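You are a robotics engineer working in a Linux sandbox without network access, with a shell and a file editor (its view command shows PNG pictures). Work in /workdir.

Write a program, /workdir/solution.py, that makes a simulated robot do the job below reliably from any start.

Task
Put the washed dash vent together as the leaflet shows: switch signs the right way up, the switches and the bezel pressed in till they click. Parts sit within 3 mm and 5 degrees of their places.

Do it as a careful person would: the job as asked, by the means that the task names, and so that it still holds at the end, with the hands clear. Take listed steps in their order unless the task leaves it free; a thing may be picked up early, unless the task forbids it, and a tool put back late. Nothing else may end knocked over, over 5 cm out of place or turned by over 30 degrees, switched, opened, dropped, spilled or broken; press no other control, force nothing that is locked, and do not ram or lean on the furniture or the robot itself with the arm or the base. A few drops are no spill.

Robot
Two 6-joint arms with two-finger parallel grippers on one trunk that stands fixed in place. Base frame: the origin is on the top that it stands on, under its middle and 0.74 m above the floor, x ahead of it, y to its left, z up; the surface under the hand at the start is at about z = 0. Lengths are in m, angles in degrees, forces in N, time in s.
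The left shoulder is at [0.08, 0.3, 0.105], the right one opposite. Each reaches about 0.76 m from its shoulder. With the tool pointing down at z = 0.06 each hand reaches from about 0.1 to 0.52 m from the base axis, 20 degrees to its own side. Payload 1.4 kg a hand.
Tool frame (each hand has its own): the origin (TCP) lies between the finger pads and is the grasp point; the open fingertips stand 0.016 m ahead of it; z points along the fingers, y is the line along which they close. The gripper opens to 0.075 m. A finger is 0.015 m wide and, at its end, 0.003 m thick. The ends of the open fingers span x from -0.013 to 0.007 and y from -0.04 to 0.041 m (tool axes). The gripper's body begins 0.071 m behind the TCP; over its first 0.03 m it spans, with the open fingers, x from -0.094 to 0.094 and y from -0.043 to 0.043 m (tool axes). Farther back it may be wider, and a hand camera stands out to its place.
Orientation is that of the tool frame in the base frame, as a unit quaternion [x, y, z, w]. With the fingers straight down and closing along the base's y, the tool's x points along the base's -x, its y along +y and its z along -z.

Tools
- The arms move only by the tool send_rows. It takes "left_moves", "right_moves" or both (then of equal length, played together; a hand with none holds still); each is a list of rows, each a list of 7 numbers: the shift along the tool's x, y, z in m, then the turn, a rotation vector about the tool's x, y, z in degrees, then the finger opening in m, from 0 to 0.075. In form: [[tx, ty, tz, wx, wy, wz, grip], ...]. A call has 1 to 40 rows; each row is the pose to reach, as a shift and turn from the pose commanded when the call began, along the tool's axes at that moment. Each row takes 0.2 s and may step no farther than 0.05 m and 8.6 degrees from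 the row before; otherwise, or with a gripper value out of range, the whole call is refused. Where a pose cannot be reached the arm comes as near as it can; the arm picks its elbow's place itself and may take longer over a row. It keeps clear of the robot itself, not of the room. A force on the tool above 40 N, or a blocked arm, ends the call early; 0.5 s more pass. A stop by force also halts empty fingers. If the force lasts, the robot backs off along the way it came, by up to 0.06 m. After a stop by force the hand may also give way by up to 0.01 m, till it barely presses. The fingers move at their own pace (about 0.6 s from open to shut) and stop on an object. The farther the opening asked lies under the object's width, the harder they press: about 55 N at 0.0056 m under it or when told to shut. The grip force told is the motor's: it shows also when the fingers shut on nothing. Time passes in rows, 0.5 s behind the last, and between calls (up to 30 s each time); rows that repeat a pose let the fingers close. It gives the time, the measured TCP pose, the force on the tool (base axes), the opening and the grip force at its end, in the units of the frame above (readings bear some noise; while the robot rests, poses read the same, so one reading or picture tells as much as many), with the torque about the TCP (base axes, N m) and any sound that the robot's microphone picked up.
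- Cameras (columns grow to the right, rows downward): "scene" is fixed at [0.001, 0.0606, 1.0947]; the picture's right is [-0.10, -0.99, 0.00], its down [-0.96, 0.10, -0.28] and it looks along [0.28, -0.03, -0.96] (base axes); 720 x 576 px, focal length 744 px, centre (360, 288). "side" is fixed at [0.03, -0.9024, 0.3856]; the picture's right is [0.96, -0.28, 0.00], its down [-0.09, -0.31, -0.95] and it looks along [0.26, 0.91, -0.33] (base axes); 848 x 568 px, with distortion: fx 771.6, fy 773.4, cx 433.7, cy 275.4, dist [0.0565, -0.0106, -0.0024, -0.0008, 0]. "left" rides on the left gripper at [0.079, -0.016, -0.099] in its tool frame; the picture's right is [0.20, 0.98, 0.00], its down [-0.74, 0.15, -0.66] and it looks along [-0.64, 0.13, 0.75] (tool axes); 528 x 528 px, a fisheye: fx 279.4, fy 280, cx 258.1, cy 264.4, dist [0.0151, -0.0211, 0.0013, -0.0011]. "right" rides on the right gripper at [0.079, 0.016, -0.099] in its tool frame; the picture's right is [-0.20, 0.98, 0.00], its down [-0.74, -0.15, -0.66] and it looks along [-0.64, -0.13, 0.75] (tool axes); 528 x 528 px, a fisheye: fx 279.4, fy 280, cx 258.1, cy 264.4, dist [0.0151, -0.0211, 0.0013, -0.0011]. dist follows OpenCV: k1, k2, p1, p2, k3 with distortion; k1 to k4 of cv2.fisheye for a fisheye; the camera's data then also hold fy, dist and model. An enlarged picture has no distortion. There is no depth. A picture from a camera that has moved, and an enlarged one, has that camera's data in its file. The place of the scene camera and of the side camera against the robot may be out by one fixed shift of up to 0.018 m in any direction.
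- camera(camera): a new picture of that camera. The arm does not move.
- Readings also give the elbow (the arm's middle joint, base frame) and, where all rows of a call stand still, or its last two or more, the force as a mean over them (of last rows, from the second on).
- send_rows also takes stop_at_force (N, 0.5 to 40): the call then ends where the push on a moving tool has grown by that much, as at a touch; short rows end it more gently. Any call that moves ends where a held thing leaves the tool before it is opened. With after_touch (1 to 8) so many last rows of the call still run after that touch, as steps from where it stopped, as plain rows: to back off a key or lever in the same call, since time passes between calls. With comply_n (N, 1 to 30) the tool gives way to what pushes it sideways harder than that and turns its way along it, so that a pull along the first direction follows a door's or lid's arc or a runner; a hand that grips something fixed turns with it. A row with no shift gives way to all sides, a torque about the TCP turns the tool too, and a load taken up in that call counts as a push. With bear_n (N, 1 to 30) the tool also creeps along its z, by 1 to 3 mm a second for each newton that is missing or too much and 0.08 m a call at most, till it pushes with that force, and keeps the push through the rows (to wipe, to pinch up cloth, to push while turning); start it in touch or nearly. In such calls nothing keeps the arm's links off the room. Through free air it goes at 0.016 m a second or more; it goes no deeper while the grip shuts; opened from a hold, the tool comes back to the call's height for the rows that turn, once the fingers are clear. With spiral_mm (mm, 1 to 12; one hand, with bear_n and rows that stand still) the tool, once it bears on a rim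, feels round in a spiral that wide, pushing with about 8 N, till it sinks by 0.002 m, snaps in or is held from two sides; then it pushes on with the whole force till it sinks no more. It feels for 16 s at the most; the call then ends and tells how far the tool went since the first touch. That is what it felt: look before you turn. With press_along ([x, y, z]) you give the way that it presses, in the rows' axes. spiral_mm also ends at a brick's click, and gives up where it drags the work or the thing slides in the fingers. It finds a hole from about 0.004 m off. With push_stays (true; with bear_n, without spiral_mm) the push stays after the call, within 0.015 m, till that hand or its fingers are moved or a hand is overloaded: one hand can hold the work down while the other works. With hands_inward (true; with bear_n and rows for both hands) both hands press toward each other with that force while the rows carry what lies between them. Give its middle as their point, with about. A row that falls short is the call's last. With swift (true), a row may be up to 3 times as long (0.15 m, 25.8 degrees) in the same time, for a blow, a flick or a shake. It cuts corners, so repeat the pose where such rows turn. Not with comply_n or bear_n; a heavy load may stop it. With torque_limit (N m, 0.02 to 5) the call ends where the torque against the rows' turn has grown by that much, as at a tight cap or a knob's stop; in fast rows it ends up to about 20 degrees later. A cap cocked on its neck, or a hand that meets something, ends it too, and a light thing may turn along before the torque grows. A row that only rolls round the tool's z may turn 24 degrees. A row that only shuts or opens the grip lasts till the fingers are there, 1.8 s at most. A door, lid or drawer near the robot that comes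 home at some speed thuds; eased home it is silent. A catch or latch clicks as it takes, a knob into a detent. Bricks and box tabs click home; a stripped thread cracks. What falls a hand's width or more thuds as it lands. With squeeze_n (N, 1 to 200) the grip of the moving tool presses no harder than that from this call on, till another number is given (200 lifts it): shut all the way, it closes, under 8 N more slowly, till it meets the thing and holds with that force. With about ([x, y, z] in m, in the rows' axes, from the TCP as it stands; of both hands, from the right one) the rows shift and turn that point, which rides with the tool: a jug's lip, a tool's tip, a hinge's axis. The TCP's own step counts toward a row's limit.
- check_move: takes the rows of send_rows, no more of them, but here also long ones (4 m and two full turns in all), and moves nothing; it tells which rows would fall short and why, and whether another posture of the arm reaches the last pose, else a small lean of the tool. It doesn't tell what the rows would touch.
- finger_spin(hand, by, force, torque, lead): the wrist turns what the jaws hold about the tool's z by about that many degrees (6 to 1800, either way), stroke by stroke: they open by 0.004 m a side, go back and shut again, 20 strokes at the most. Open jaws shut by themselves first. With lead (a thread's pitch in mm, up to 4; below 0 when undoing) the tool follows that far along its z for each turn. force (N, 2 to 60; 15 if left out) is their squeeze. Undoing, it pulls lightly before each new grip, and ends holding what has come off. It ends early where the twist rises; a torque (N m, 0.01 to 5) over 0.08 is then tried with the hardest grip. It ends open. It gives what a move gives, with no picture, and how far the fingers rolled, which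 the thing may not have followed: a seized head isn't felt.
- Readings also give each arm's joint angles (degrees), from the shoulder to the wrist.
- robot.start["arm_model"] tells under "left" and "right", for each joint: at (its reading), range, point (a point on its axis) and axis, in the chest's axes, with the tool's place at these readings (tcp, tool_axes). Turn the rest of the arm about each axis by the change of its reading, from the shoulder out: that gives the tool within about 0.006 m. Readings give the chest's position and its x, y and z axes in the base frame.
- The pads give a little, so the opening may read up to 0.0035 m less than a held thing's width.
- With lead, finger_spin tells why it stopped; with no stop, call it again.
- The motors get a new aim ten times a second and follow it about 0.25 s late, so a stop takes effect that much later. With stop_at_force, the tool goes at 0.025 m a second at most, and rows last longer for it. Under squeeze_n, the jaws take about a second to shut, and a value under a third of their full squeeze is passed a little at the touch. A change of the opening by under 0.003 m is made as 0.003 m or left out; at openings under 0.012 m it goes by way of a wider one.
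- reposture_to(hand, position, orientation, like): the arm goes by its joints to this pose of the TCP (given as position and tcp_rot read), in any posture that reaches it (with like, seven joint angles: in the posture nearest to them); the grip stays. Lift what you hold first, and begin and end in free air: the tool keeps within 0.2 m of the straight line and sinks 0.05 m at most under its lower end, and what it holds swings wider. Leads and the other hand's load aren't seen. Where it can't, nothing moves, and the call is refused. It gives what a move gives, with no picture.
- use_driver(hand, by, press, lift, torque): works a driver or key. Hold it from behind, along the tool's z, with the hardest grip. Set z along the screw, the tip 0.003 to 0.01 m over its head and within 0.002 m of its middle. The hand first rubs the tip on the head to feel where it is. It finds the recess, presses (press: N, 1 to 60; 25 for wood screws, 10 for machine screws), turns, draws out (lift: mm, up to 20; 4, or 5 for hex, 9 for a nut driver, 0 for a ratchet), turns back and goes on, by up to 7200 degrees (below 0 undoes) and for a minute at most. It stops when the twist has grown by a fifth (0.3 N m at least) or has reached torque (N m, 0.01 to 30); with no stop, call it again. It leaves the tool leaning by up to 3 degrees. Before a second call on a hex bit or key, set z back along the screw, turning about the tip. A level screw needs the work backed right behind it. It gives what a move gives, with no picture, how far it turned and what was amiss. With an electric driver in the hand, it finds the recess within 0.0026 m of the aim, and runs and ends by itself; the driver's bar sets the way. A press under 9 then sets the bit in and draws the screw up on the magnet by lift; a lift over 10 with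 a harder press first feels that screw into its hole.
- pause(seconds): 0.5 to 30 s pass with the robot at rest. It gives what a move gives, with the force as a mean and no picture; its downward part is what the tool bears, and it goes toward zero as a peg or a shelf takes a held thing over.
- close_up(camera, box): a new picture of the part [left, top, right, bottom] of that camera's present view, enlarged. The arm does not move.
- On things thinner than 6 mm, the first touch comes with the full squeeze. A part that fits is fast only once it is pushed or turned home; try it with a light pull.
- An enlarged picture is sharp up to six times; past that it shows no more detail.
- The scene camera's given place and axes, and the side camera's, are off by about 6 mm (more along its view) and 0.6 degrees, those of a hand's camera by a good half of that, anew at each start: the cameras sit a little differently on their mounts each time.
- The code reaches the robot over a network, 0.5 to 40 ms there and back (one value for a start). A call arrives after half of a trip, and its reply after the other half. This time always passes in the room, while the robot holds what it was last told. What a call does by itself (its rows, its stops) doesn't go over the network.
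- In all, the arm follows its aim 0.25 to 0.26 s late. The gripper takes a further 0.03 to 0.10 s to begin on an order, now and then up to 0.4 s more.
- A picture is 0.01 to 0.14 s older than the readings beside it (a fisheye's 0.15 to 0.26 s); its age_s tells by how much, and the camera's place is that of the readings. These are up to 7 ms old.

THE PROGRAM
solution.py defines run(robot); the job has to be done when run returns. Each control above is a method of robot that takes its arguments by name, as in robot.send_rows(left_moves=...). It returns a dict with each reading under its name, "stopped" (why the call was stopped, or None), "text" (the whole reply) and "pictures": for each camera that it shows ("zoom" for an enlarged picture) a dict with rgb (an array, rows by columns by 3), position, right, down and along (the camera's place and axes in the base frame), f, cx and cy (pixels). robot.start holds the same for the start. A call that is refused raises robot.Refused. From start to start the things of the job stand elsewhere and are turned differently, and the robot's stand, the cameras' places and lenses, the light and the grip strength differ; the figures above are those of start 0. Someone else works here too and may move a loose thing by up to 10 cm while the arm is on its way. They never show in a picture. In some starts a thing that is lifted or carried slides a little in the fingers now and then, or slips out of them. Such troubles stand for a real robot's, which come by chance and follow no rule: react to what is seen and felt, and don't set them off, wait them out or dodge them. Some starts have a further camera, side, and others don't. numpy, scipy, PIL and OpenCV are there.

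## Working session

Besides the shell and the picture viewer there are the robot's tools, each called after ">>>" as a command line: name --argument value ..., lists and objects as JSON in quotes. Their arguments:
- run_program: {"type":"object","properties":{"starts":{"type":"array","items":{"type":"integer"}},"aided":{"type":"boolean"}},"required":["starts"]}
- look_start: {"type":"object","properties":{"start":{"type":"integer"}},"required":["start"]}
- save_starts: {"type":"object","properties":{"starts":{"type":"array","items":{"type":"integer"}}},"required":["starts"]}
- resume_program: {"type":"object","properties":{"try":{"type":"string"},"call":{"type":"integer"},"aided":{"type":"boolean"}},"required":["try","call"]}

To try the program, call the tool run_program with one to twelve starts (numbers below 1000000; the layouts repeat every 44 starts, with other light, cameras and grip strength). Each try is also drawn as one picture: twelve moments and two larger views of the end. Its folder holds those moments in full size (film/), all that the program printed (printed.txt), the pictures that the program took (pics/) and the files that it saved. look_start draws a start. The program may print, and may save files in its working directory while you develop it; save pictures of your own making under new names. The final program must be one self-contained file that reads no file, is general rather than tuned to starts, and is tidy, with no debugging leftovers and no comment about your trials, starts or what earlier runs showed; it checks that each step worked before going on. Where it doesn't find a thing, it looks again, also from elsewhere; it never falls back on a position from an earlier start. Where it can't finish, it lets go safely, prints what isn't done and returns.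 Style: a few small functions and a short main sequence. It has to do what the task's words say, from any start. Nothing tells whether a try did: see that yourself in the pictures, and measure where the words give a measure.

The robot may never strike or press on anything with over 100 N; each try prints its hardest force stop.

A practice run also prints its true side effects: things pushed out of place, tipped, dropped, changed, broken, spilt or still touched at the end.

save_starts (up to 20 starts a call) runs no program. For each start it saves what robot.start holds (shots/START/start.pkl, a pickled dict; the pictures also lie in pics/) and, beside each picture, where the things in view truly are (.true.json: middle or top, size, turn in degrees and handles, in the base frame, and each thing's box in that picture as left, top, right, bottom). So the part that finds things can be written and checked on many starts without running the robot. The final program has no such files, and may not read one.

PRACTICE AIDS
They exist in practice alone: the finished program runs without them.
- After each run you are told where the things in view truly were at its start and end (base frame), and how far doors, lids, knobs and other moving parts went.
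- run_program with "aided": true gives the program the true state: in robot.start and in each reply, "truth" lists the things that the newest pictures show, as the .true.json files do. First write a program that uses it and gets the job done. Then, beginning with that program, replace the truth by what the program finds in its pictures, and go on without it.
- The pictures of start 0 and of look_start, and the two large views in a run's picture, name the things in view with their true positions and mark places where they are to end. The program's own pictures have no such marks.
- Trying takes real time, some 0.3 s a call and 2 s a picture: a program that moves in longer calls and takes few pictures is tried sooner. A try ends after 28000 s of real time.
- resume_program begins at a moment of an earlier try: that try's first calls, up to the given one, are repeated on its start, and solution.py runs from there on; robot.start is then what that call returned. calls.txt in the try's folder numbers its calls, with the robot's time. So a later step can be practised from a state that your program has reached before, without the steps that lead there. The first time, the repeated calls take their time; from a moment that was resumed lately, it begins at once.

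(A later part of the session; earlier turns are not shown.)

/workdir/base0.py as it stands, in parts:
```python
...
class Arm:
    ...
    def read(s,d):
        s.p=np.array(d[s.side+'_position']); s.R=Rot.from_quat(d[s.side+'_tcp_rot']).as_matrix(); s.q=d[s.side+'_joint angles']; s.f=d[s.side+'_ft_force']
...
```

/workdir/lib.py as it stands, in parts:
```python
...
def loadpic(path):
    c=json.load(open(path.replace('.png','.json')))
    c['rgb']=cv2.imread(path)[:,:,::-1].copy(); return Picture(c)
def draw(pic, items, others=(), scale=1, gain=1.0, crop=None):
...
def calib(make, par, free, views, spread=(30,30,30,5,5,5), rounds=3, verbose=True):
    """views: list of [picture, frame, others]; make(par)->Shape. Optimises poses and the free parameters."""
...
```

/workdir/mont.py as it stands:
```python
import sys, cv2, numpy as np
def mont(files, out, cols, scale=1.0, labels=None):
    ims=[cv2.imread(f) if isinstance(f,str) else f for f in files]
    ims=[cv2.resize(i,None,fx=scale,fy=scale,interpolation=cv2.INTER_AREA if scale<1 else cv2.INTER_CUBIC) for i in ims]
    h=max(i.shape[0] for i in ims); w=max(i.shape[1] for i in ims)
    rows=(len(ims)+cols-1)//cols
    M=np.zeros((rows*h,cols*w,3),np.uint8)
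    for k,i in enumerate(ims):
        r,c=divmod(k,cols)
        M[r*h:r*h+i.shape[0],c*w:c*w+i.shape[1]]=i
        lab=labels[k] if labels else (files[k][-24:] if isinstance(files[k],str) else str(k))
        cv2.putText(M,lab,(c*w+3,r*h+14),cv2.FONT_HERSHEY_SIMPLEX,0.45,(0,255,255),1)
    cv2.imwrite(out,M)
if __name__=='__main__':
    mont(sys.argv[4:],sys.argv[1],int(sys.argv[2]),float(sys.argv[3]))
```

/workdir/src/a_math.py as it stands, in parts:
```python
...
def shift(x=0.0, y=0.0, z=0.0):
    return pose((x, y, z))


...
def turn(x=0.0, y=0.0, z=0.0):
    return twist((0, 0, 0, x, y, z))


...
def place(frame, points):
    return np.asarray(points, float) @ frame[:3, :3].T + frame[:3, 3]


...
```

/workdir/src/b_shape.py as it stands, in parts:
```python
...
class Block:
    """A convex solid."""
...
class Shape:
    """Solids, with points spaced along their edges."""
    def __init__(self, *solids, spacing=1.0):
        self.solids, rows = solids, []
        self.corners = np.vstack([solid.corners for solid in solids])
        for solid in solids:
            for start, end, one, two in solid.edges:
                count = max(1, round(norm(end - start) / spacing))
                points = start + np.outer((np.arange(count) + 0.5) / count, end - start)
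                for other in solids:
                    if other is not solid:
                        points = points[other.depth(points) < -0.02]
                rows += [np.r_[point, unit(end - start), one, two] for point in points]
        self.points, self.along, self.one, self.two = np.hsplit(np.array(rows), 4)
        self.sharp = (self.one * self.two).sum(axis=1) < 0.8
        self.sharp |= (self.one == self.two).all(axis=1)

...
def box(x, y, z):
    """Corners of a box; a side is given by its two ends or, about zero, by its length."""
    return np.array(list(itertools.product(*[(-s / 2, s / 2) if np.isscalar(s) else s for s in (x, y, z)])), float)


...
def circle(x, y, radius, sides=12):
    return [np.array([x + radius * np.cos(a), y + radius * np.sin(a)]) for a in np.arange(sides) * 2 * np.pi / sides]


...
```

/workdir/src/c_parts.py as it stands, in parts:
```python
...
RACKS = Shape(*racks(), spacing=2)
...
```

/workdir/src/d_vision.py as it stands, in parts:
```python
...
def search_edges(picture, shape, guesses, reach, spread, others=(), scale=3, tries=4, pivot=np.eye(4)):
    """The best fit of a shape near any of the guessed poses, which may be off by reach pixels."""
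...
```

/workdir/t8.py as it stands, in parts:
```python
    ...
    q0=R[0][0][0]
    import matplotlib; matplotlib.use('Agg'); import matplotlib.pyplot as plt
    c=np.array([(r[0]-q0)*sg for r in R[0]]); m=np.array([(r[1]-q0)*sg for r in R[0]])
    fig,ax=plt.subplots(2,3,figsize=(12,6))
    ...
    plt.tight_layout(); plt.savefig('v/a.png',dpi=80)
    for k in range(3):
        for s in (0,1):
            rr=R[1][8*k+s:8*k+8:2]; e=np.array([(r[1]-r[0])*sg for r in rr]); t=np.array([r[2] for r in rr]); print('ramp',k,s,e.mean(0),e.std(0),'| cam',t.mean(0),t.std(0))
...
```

```bash
cd /workdir; cat >> lib.py <<'EOF'
def plot(series, w=420, h=260, title=''):
    """series: list of (x,y) arrays"""
    im=np.full((h,w,3),255,np.uint8); X=np.concatenate([np.ravel(s[0]) for s in series]); Y=np.concatenate([np.ravel(s[1]) for s in series])
    x0,x1,y0,y1=X.min(),X.max()+1e-9,Y.min(),Y.max()+1e-9; cols=[(200,0,0),(0,0,220),(0,150,0),(150,0,150),(0,150,200),(100,100,100)]
    f=lambda x,y:(int(35+(x-x0)/(x1-x0)*(w-45)),int(h-20-(y-y0)/(y1-y0)*(h-40)))
    for t in np.linspace(0,1,5):
        cv2.line(im,f(x0,y0+t*(y1-y0)),f(x1,y0+t*(y1-y0)),(220,220,220)); cv2.putText(im,'%.2f'%(y0+t*(y1-y0)),(0,f(x0,y0+t*(y1-y0))[1]),0,0.33,(0,0,0))
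        cv2.line(im,f(x0+t*(x1-x0),y0),f(x0+t*(x1-x0),y1),(220,220,220)); cv2.putText(im,'%.2f'%(x0+t*(x1-x0)),(f(x0+t*(x1-x0),y0)[0]-20,h-5),0,0.33,(0,0,0))
    for k,(x,y) in enumerate(series):
        p=[f(a,b) for a,b in zip(x,y)]; cv2.polylines(im,[np.array(p)],False,cols[k%6],1,cv2.LINE_AA)
        for u in p: cv2.circle(im,u,2,cols[k%6],-1)
    cv2.putText(im,title,(60,12),0,0.4,(0,0,0)); return im
EOF
python3 - <<'EOF'
s=open('/workdir/t8.py').read()
s=s.replace("    import matplotlib; matplotlib.use('Agg'); import matplotlib.pyplot as plt\n","")
a=s.index("    fig,ax"); b=s.index("    for k in range(3):\n        for s in")
s=s[:a]+"    mont([plot([(c[:,i],m[:,i])]) for i in range(6)],'v/a.png',3)\n"+s[b:]
open('/workdir/t8.py','w').write(s)
EOF
python3 t8.py
```

```text
ramp 0 0 [ 0.07  0.3  -0.14  0.17  0.37  0.04] [0.06 0.13 0.21 0.07 0.1  0.08] | cam [ 1.32  0.88 -0.18  0.02 -0.13 -0.1 ] [0.16 0.15 0.07 0.02 0.03 0.01]
ramp 0 1 [-0.61 -0.9  -1.3  -0.61 -0.31 -0.59] [0.13 0.18 0.12 0.14 0.07 0.17] | cam [-0.57 -0.46  0.14 -0.07 -0.04  0.16] [0.28 0.24 0.69 0.11 0.02 0.03]
ramp 1 0 [ 0.06  0.31 -0.25  0.33  0.34  0.09] [0.01 0.04 0.24 0.16 0.05 0.19] | cam [ 1.16  0.76 -0.17  0.04 -0.25 -0.12] [0.24 0.24 0.3  0.05 0.07 0.02]
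ramp 1 1 [-0.62 -1.12 -1.33 -0.6  -0.27 -0.75] [0.09 0.13 0.12 0.11 0.1  0.09] | cam [-0.55 -0.14 -0.29 -0.06 -0.05  0.16] [0.15 0.12 0.15 0.02 0.02 0.03]
ramp 2 0 [ 0.01  0.22 -0.12  0.25  0.34  0.16] [0.08 0.17 0.4  0.3  0.1  0.16] | cam [ 1.2   0.66 -0.13  0.02 -0.18 -0.08] [0.22 0.22 0.15 0.06 0.04 0.02]
ramp 2 1 [-0.49 -1.   -1.15 -0.59 -0.37 -0.65] [0.06 0.14 0.17 0.19 0.09 0.15] | cam [-0.53 -0.12 -0.49 -0.18 -0.03  0.06] [0.11 0.15 0.13 0.22 0.04 0.13]
[-0.45 -0.91 -1.3  -0.74 -0.35 -0.72]
[-0.44 -0.9  -1.26 -0.71 -0.36 -0.72]
[-0.43 -0.86 -1.21 -0.69 -0.36 -0.72]
[-0.43 -0.86 -1.2  -0.7  -0.36 -0.72]
dither 0 [-0.2  -0.3  -0.62 -0.14 -0.03 -0.29] [0.04 0.07 0.17 0.16 0.1  0.07] | cam [ 0.36  0.6  -0.2  -0.06 -0.11  0.  ] [0.37 0.28 0.19 0.03 0.06 0.05]
dither 1 [-0.2  -0.34 -0.6  -0.04  0.01 -0.11] [0.05 0.12 0.2  0.14 0.13 0.08] | cam [ 0.4   0.3  -0.24  0.02 -0.12  0.01] [0.32 0.34 0.11 0.09 0.08 0.06]
dither 2 [-0.18 -0.39 -0.76 -0.12 -0.08 -0.27] [0.05 0.08 0.21 0.08 0.05 0.15] | cam [ 0.31  0.32 -0.18 -0.01 -0.13  0.01] [0.57 0.27 0.13 0.05 0.03 0.08]
```

View /workdir/v/a.png

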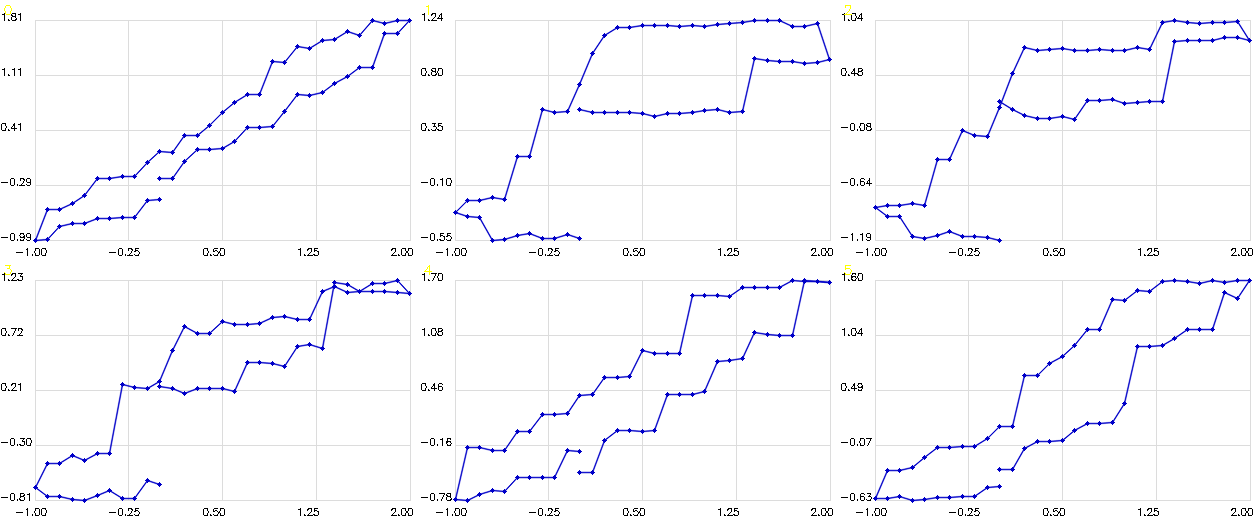

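```bash
cd /workdir; cat > t9.py <<'EOF'
from lib import *
def crop(f,x0,y0,x1,y1,s=3,g=1.0):
    im=cv2.imread(f)[y0:y1,x0:x1]; return cv2.resize(np.clip(im*g,0,255).astype(np.uint8),None,fx=s,fy=s,interpolation=cv2.INTER_CUBIC)
d='runs/005_start0/pics/'
mont([crop(d+'002_zoom.png',85,225,255,345,3,1.3),crop(d+'007_zoom.png',200,115,370,235,3,1.3),crop(d+'007_zoom.png',200,265,370,435,2.1,1.3),crop(d+'013_zoom.png',70,230,240,350,3,1.2),crop(d+'017_zoom.png',300,240,470,360,3,2.5),crop('runs/004_start0/pics/015_zoom.png',80,110,330,440,1.1,1.6)],'v/a.png',3)
EOF
python3 t9.py
```

```text
(no output)
```

View /workdir/v/a.png

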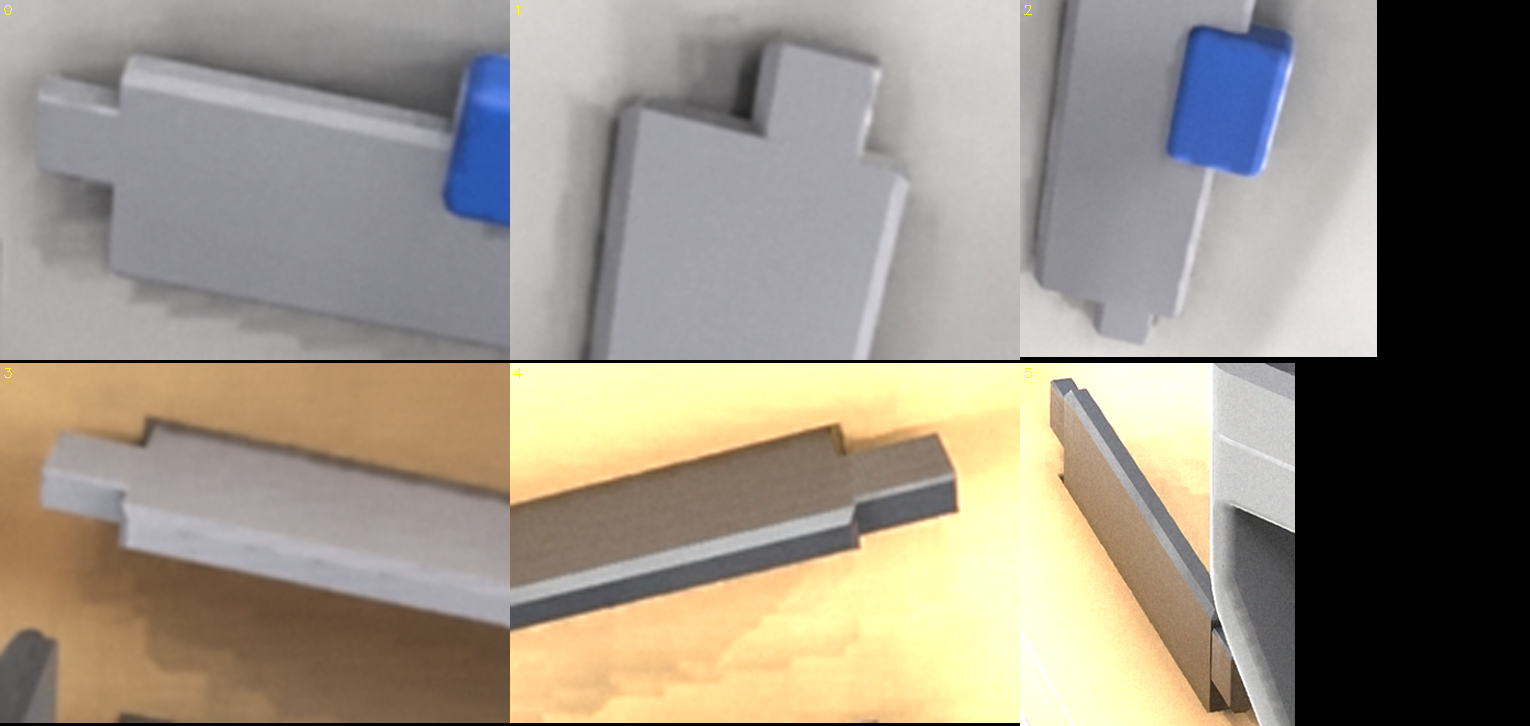

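```bash
cd /workdir; cat > t10.py <<'EOF'
from lib import *
def bevel(x,y,z,b):
    (x0,x1),(y0,y1),(z0,z1)=[(-s/2,s/2) if np.isscalar(s) else s for s in (x,y,z)]
    return np.vstack([box((x0,x1),(y0+b,y1-b),(z0+b,z1-b)),box((x0+b,x1-b),(y0,y1),(z0+b,z1-b)),box((x0+b,x1-b),(y0+b,y1-b),(z0,z1))])
def vane(p):
    so=[Block(np.vstack([box(p['L'],p['T'],(-p['H']+p['c2'],-p['c'])),box(p['L'],p['t'],(-p['H'],0))])),Block(box(p['LL'],p['T']-0.1,(p['z0'],p['z1'])))]
    if 'kx' in p: so.append(Block(bevel(p['kx'],p['ky'],(p['k0'],p['k1']),p['kb'])))
    return Shape(*so,spacing=1)
def switch(p):
    return Shape(Block(np.vstack([box(p['X'],p['Y'],(-p['h'],-p['c'])),box(p['X']-2*p['b'],p['Y']-2*p['b'],(-p['h'],0))])),Block(box(p['x'],p['y'],(-p['H'],-p['h']+1))),spacing=.7)
def wheel(p):
    return Shape(Block([(x,*u) for x in (-p['T']/2,p['T']/2) for u in circle(0,0,p['R'],24)]),Block([(x,*u) for x in (-p['L']/2,p['L']/2) for u in circle(0,0,p['r'],12)]),spacing=.7)
d='runs/005_start0/pics/'
def views_of(S,files,Ws,reach=130,others=lambda f:()):
    out=[]
    for f in files:
        pic=loadpic(f if '/' in f else d+f+'_zoom.png'); gs=[inv(pic.pose)@W@shift(z=dz) for W in Ws for dz in (-8,-4,0,4)]
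        fit=search_edges(pic,S,gs,reach,(20,20,20,5,5,5),scale=4,tries=8); out.append([pic,fit.frame,()])
    return out
if __name__=='__main__':
    ims=[]
    p=dict(L=84,T=4,H=25,c=1.5,c2=1.5,t=2.4,LL=98,z0=-12,z1=-3,kx=22,ky=8,k0=-6,k1=7,kb=1.5)
    V=views_of(vane(p),['002','004','007'],[shift(512,361,4)@turn(z=-80+a)@turn(x=s*83)@shift(z=9) for s in (1,-1) for a in (-3,0,3)])
    V+=views_of(vane(p),['runs/005_start0/pics/013_zoom.png'],[shift(250,305,29)@turn(z=-90+a) for a in (-2,0,2)],60)[:0]
    p=calib(vane,p,[k for k in p if k!='LL'],V,rounds=5); ims+=[draw(v[0],[(vane(p),v[1])],scale=1.4,crop=(70,90,450,470)) for v in V]
    p=dict(X=26,Y=24,h=10,c=1.5,b=1.5,x=21.4,y=17.4,H=28)
    V=views_of(switch(p),['030','033','036'],[shift(302,-417,28)@turn(z=41+a) for a in (-4,0,4)],200)
    p=calib(switch,p,[k for k in p if k!='X'],V,rounds=5); ims+=[draw(v[0],[(switch(p),v[1])],scale=1.4,crop=(100,140,480,520)) for v in V]
    p=dict(T=9,R=15,L=19,r=2.4)
    V=views_of(wheel(p),['021','024','026'],[shift(184,-27,15)@turn(z=-65+a) for a in (-4,0,4)],200)
    p=calib(wheel,p,[k for k in p if k!='L'],V,rounds=5); ims+=[draw(v[0],[(wheel(p),v[1])],scale=1.4,crop=(60,100,440,480)) for v in V]
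    mont(ims,'v/a.png',3,0.9)
EOF
python3 t10.py
```

```text
support [0.58 0.42 0.62]
L=83.99(0.12), T=3.81(0.14), H=24.85(0.09), c=8.26(8.28), c2=6.93(2.33), t=2.24(0.08), z0=-11.39(0.07), z1=-3.29(0.04), kx=21.87(0.08), ky=6.42(0.17), k0=-6.37(0.05), k1=6.68(0.05), kb=0.69(0.05)
support [0.73 0.78 0.69]
Y=23.89(0.03), h=10.32(0.13), c=1.55(0.06), b=1.02(0.01), x=21.26(0.04), y=17.00(0.04), H=26.04(0.07)
support [0.53 0.57 0.51]
T=9.03(0.03), R=14.55(0.04), r=2.33(0.03)
```

View /workdir/v/a.png

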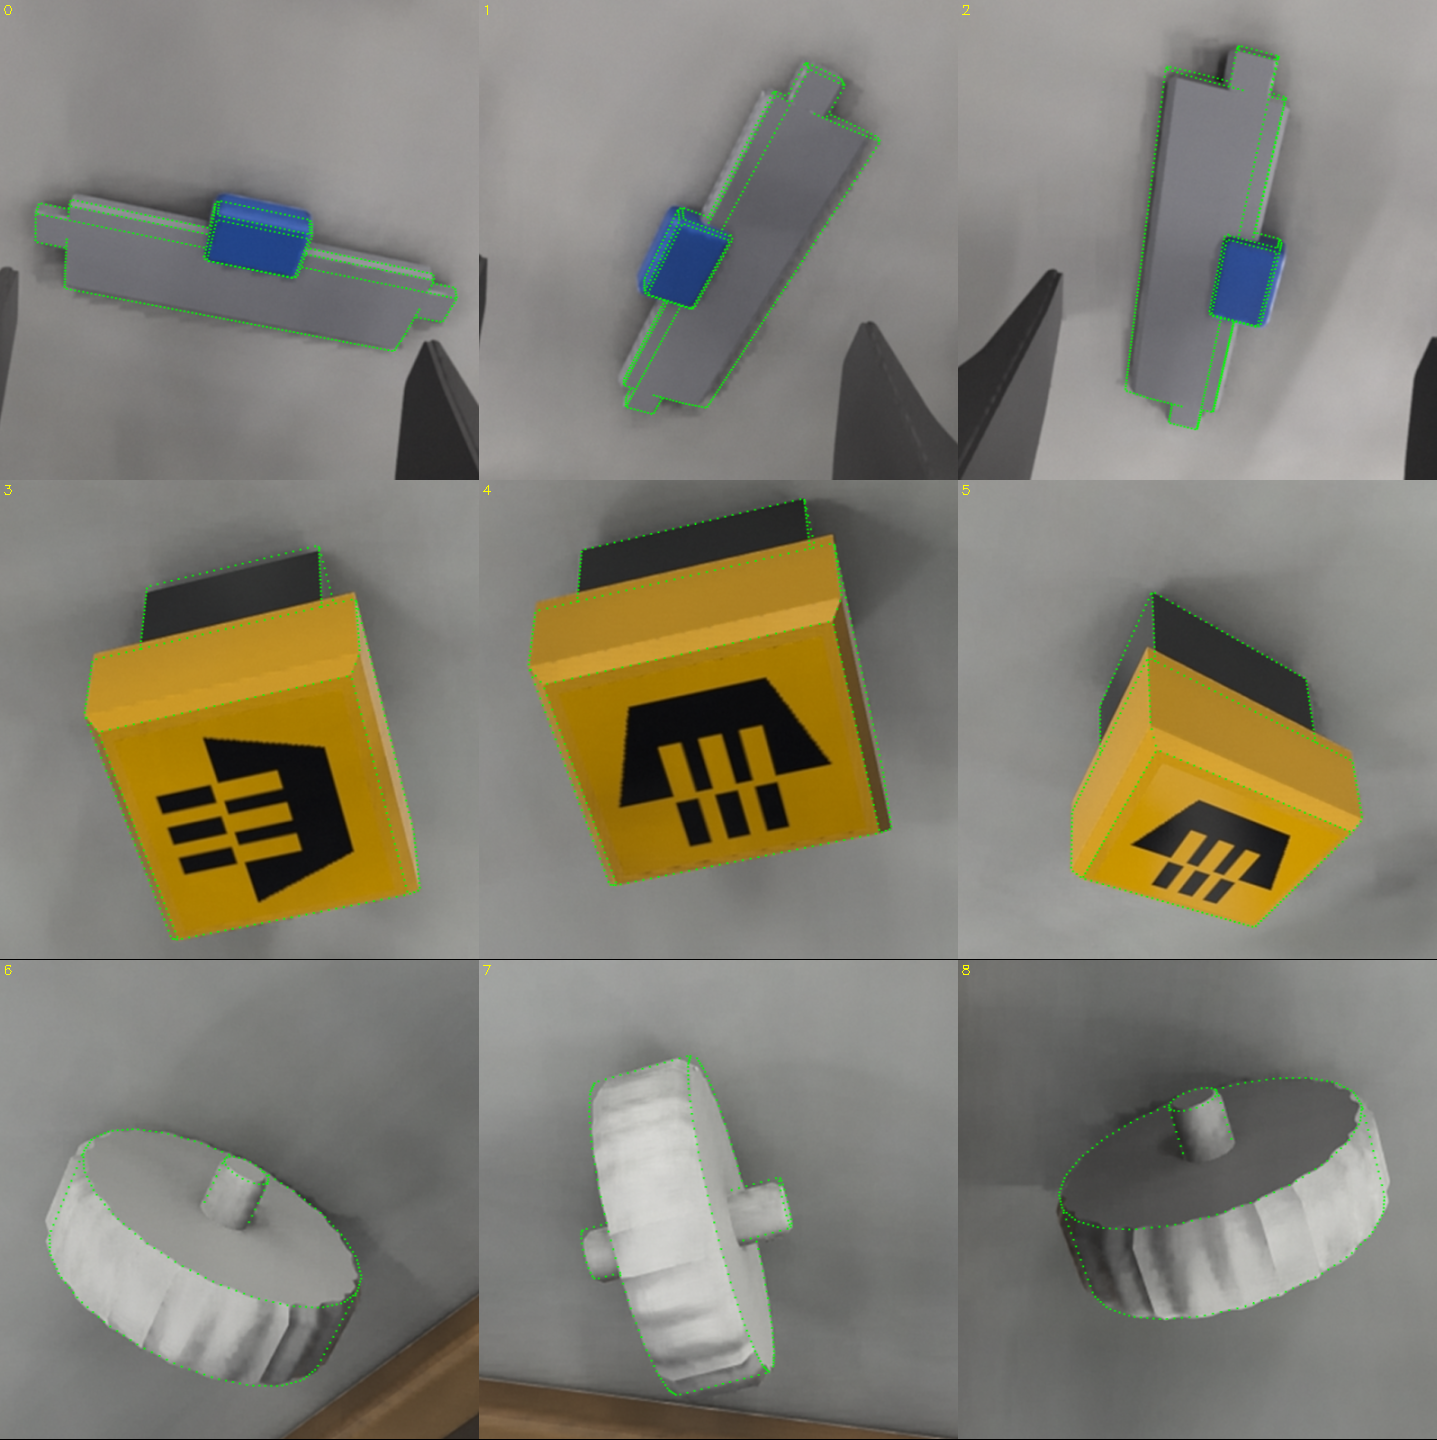

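```bash
cd /workdir; sed -i 's/(self.one \* self.two).sum(axis=1) < 0.8/(self.one * self.two).sum(axis=1) < 0.95/' src/b_shape.py; cat > t11.py <<'EOF'
from t10 import *
ims=[]
p=dict(L=84,T=4,H=25,c=1.5,c2=1.5,t=2.4,LL=98,z0=-11.5,z1=-3,kx=22,ky=8,k0=-6,k1=7,kb=1.0)
V=views_of(vane(p),['002','004','007'],[shift(512,361,4)@turn(z=-80+a)@turn(x=s*83)@shift(z=9) for s in (1,-1) for a in (-3,0,3)])
p=calib(vane,p,[k for k in p if k not in('LL','T','ky','H')],V,rounds=5); ims+=[draw(v[0],[(vane(p),v[1])],scale=1.4,crop=(70,90,450,470)) for v in V]
for h in (12,):
    p=dict(X=26,Y=24,h=h,c=1.5,b=1.0,x=21.4,y=17.4,H=28)
    V=views_of(switch(p),['030','033','036'],[shift(302,-417,28)@turn(z=41+a) for a in (-4,0,4)],200)
    p=calib(switch,p,[k for k in p if k not in('X','Y')],V,rounds=5); ims+=[draw(v[0],[(switch(p),v[1])],scale=1.4,crop=(100,140,480,520)) for v in V]
# short vanes in the rack, together with the rack
def rackv(p):
    so=list(RACKS.solids)
    v=vane(p)
    for x in (-30,2,34,66):
        for b in v.solids: so.append(Block(place(shift(x,-275,4+p['H'])@turn(z=90),b.corners)))
    return Shape(*so,spacing=1)
p=dict(L=74,T=4,H=23,c=1.5,c2=1.5,t=2.4,LL=90,z0=-11,z1=-2)
V=views_of(rackv(p),['017','runs/004_start8/pics/011_zoom.png','runs/004_start0/pics/011_zoom.png'],[shift(270,30,0)@shift(0,-275,0)@turn(z=a)@shift(0,275,0) for a in (-4,-2,0,2,4)],70)
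p=calib(rackv,p,['L','c','t','LL','z0','z1','T'],V,rounds=5); ims+=[draw(v[0],[(rackv(p),v[1])],scale=1.4,gain=1.4,crop=c) for v,c in zip(V,[(100,140,480,520),(180,140,560,520),(180,140,560,520)])]
mont(ims,'v/a.png',3,0.9)
EOF
python3 t11.py
```

```text
support [0.53 0.4  0.66]
L=83.94(0.11), c=0.65(0.06), c2=1.14(0.04), t=2.19(0.09), z0=-11.55(0.07), z1=-3.12(0.06), kx=22.03(0.07), k0=-6.66(0.05), k1=7.58(0.04), kb=0.90(0.04)
support [0.83 0.86 0.83]
h=11.76(0.03), c=1.53(0.03), b=1.01(0.01), x=21.20(0.04), y=17.16(0.04), H=27.16(0.07)
support [0.85 0.74 0.76]
L=73.51(0.05), c=1.33(0.04), t=2.43(0.02), LL=90.19(0.05), z0=-10.52(0.07), z1=-3.10(0.05), T=3.97(0.02)
```

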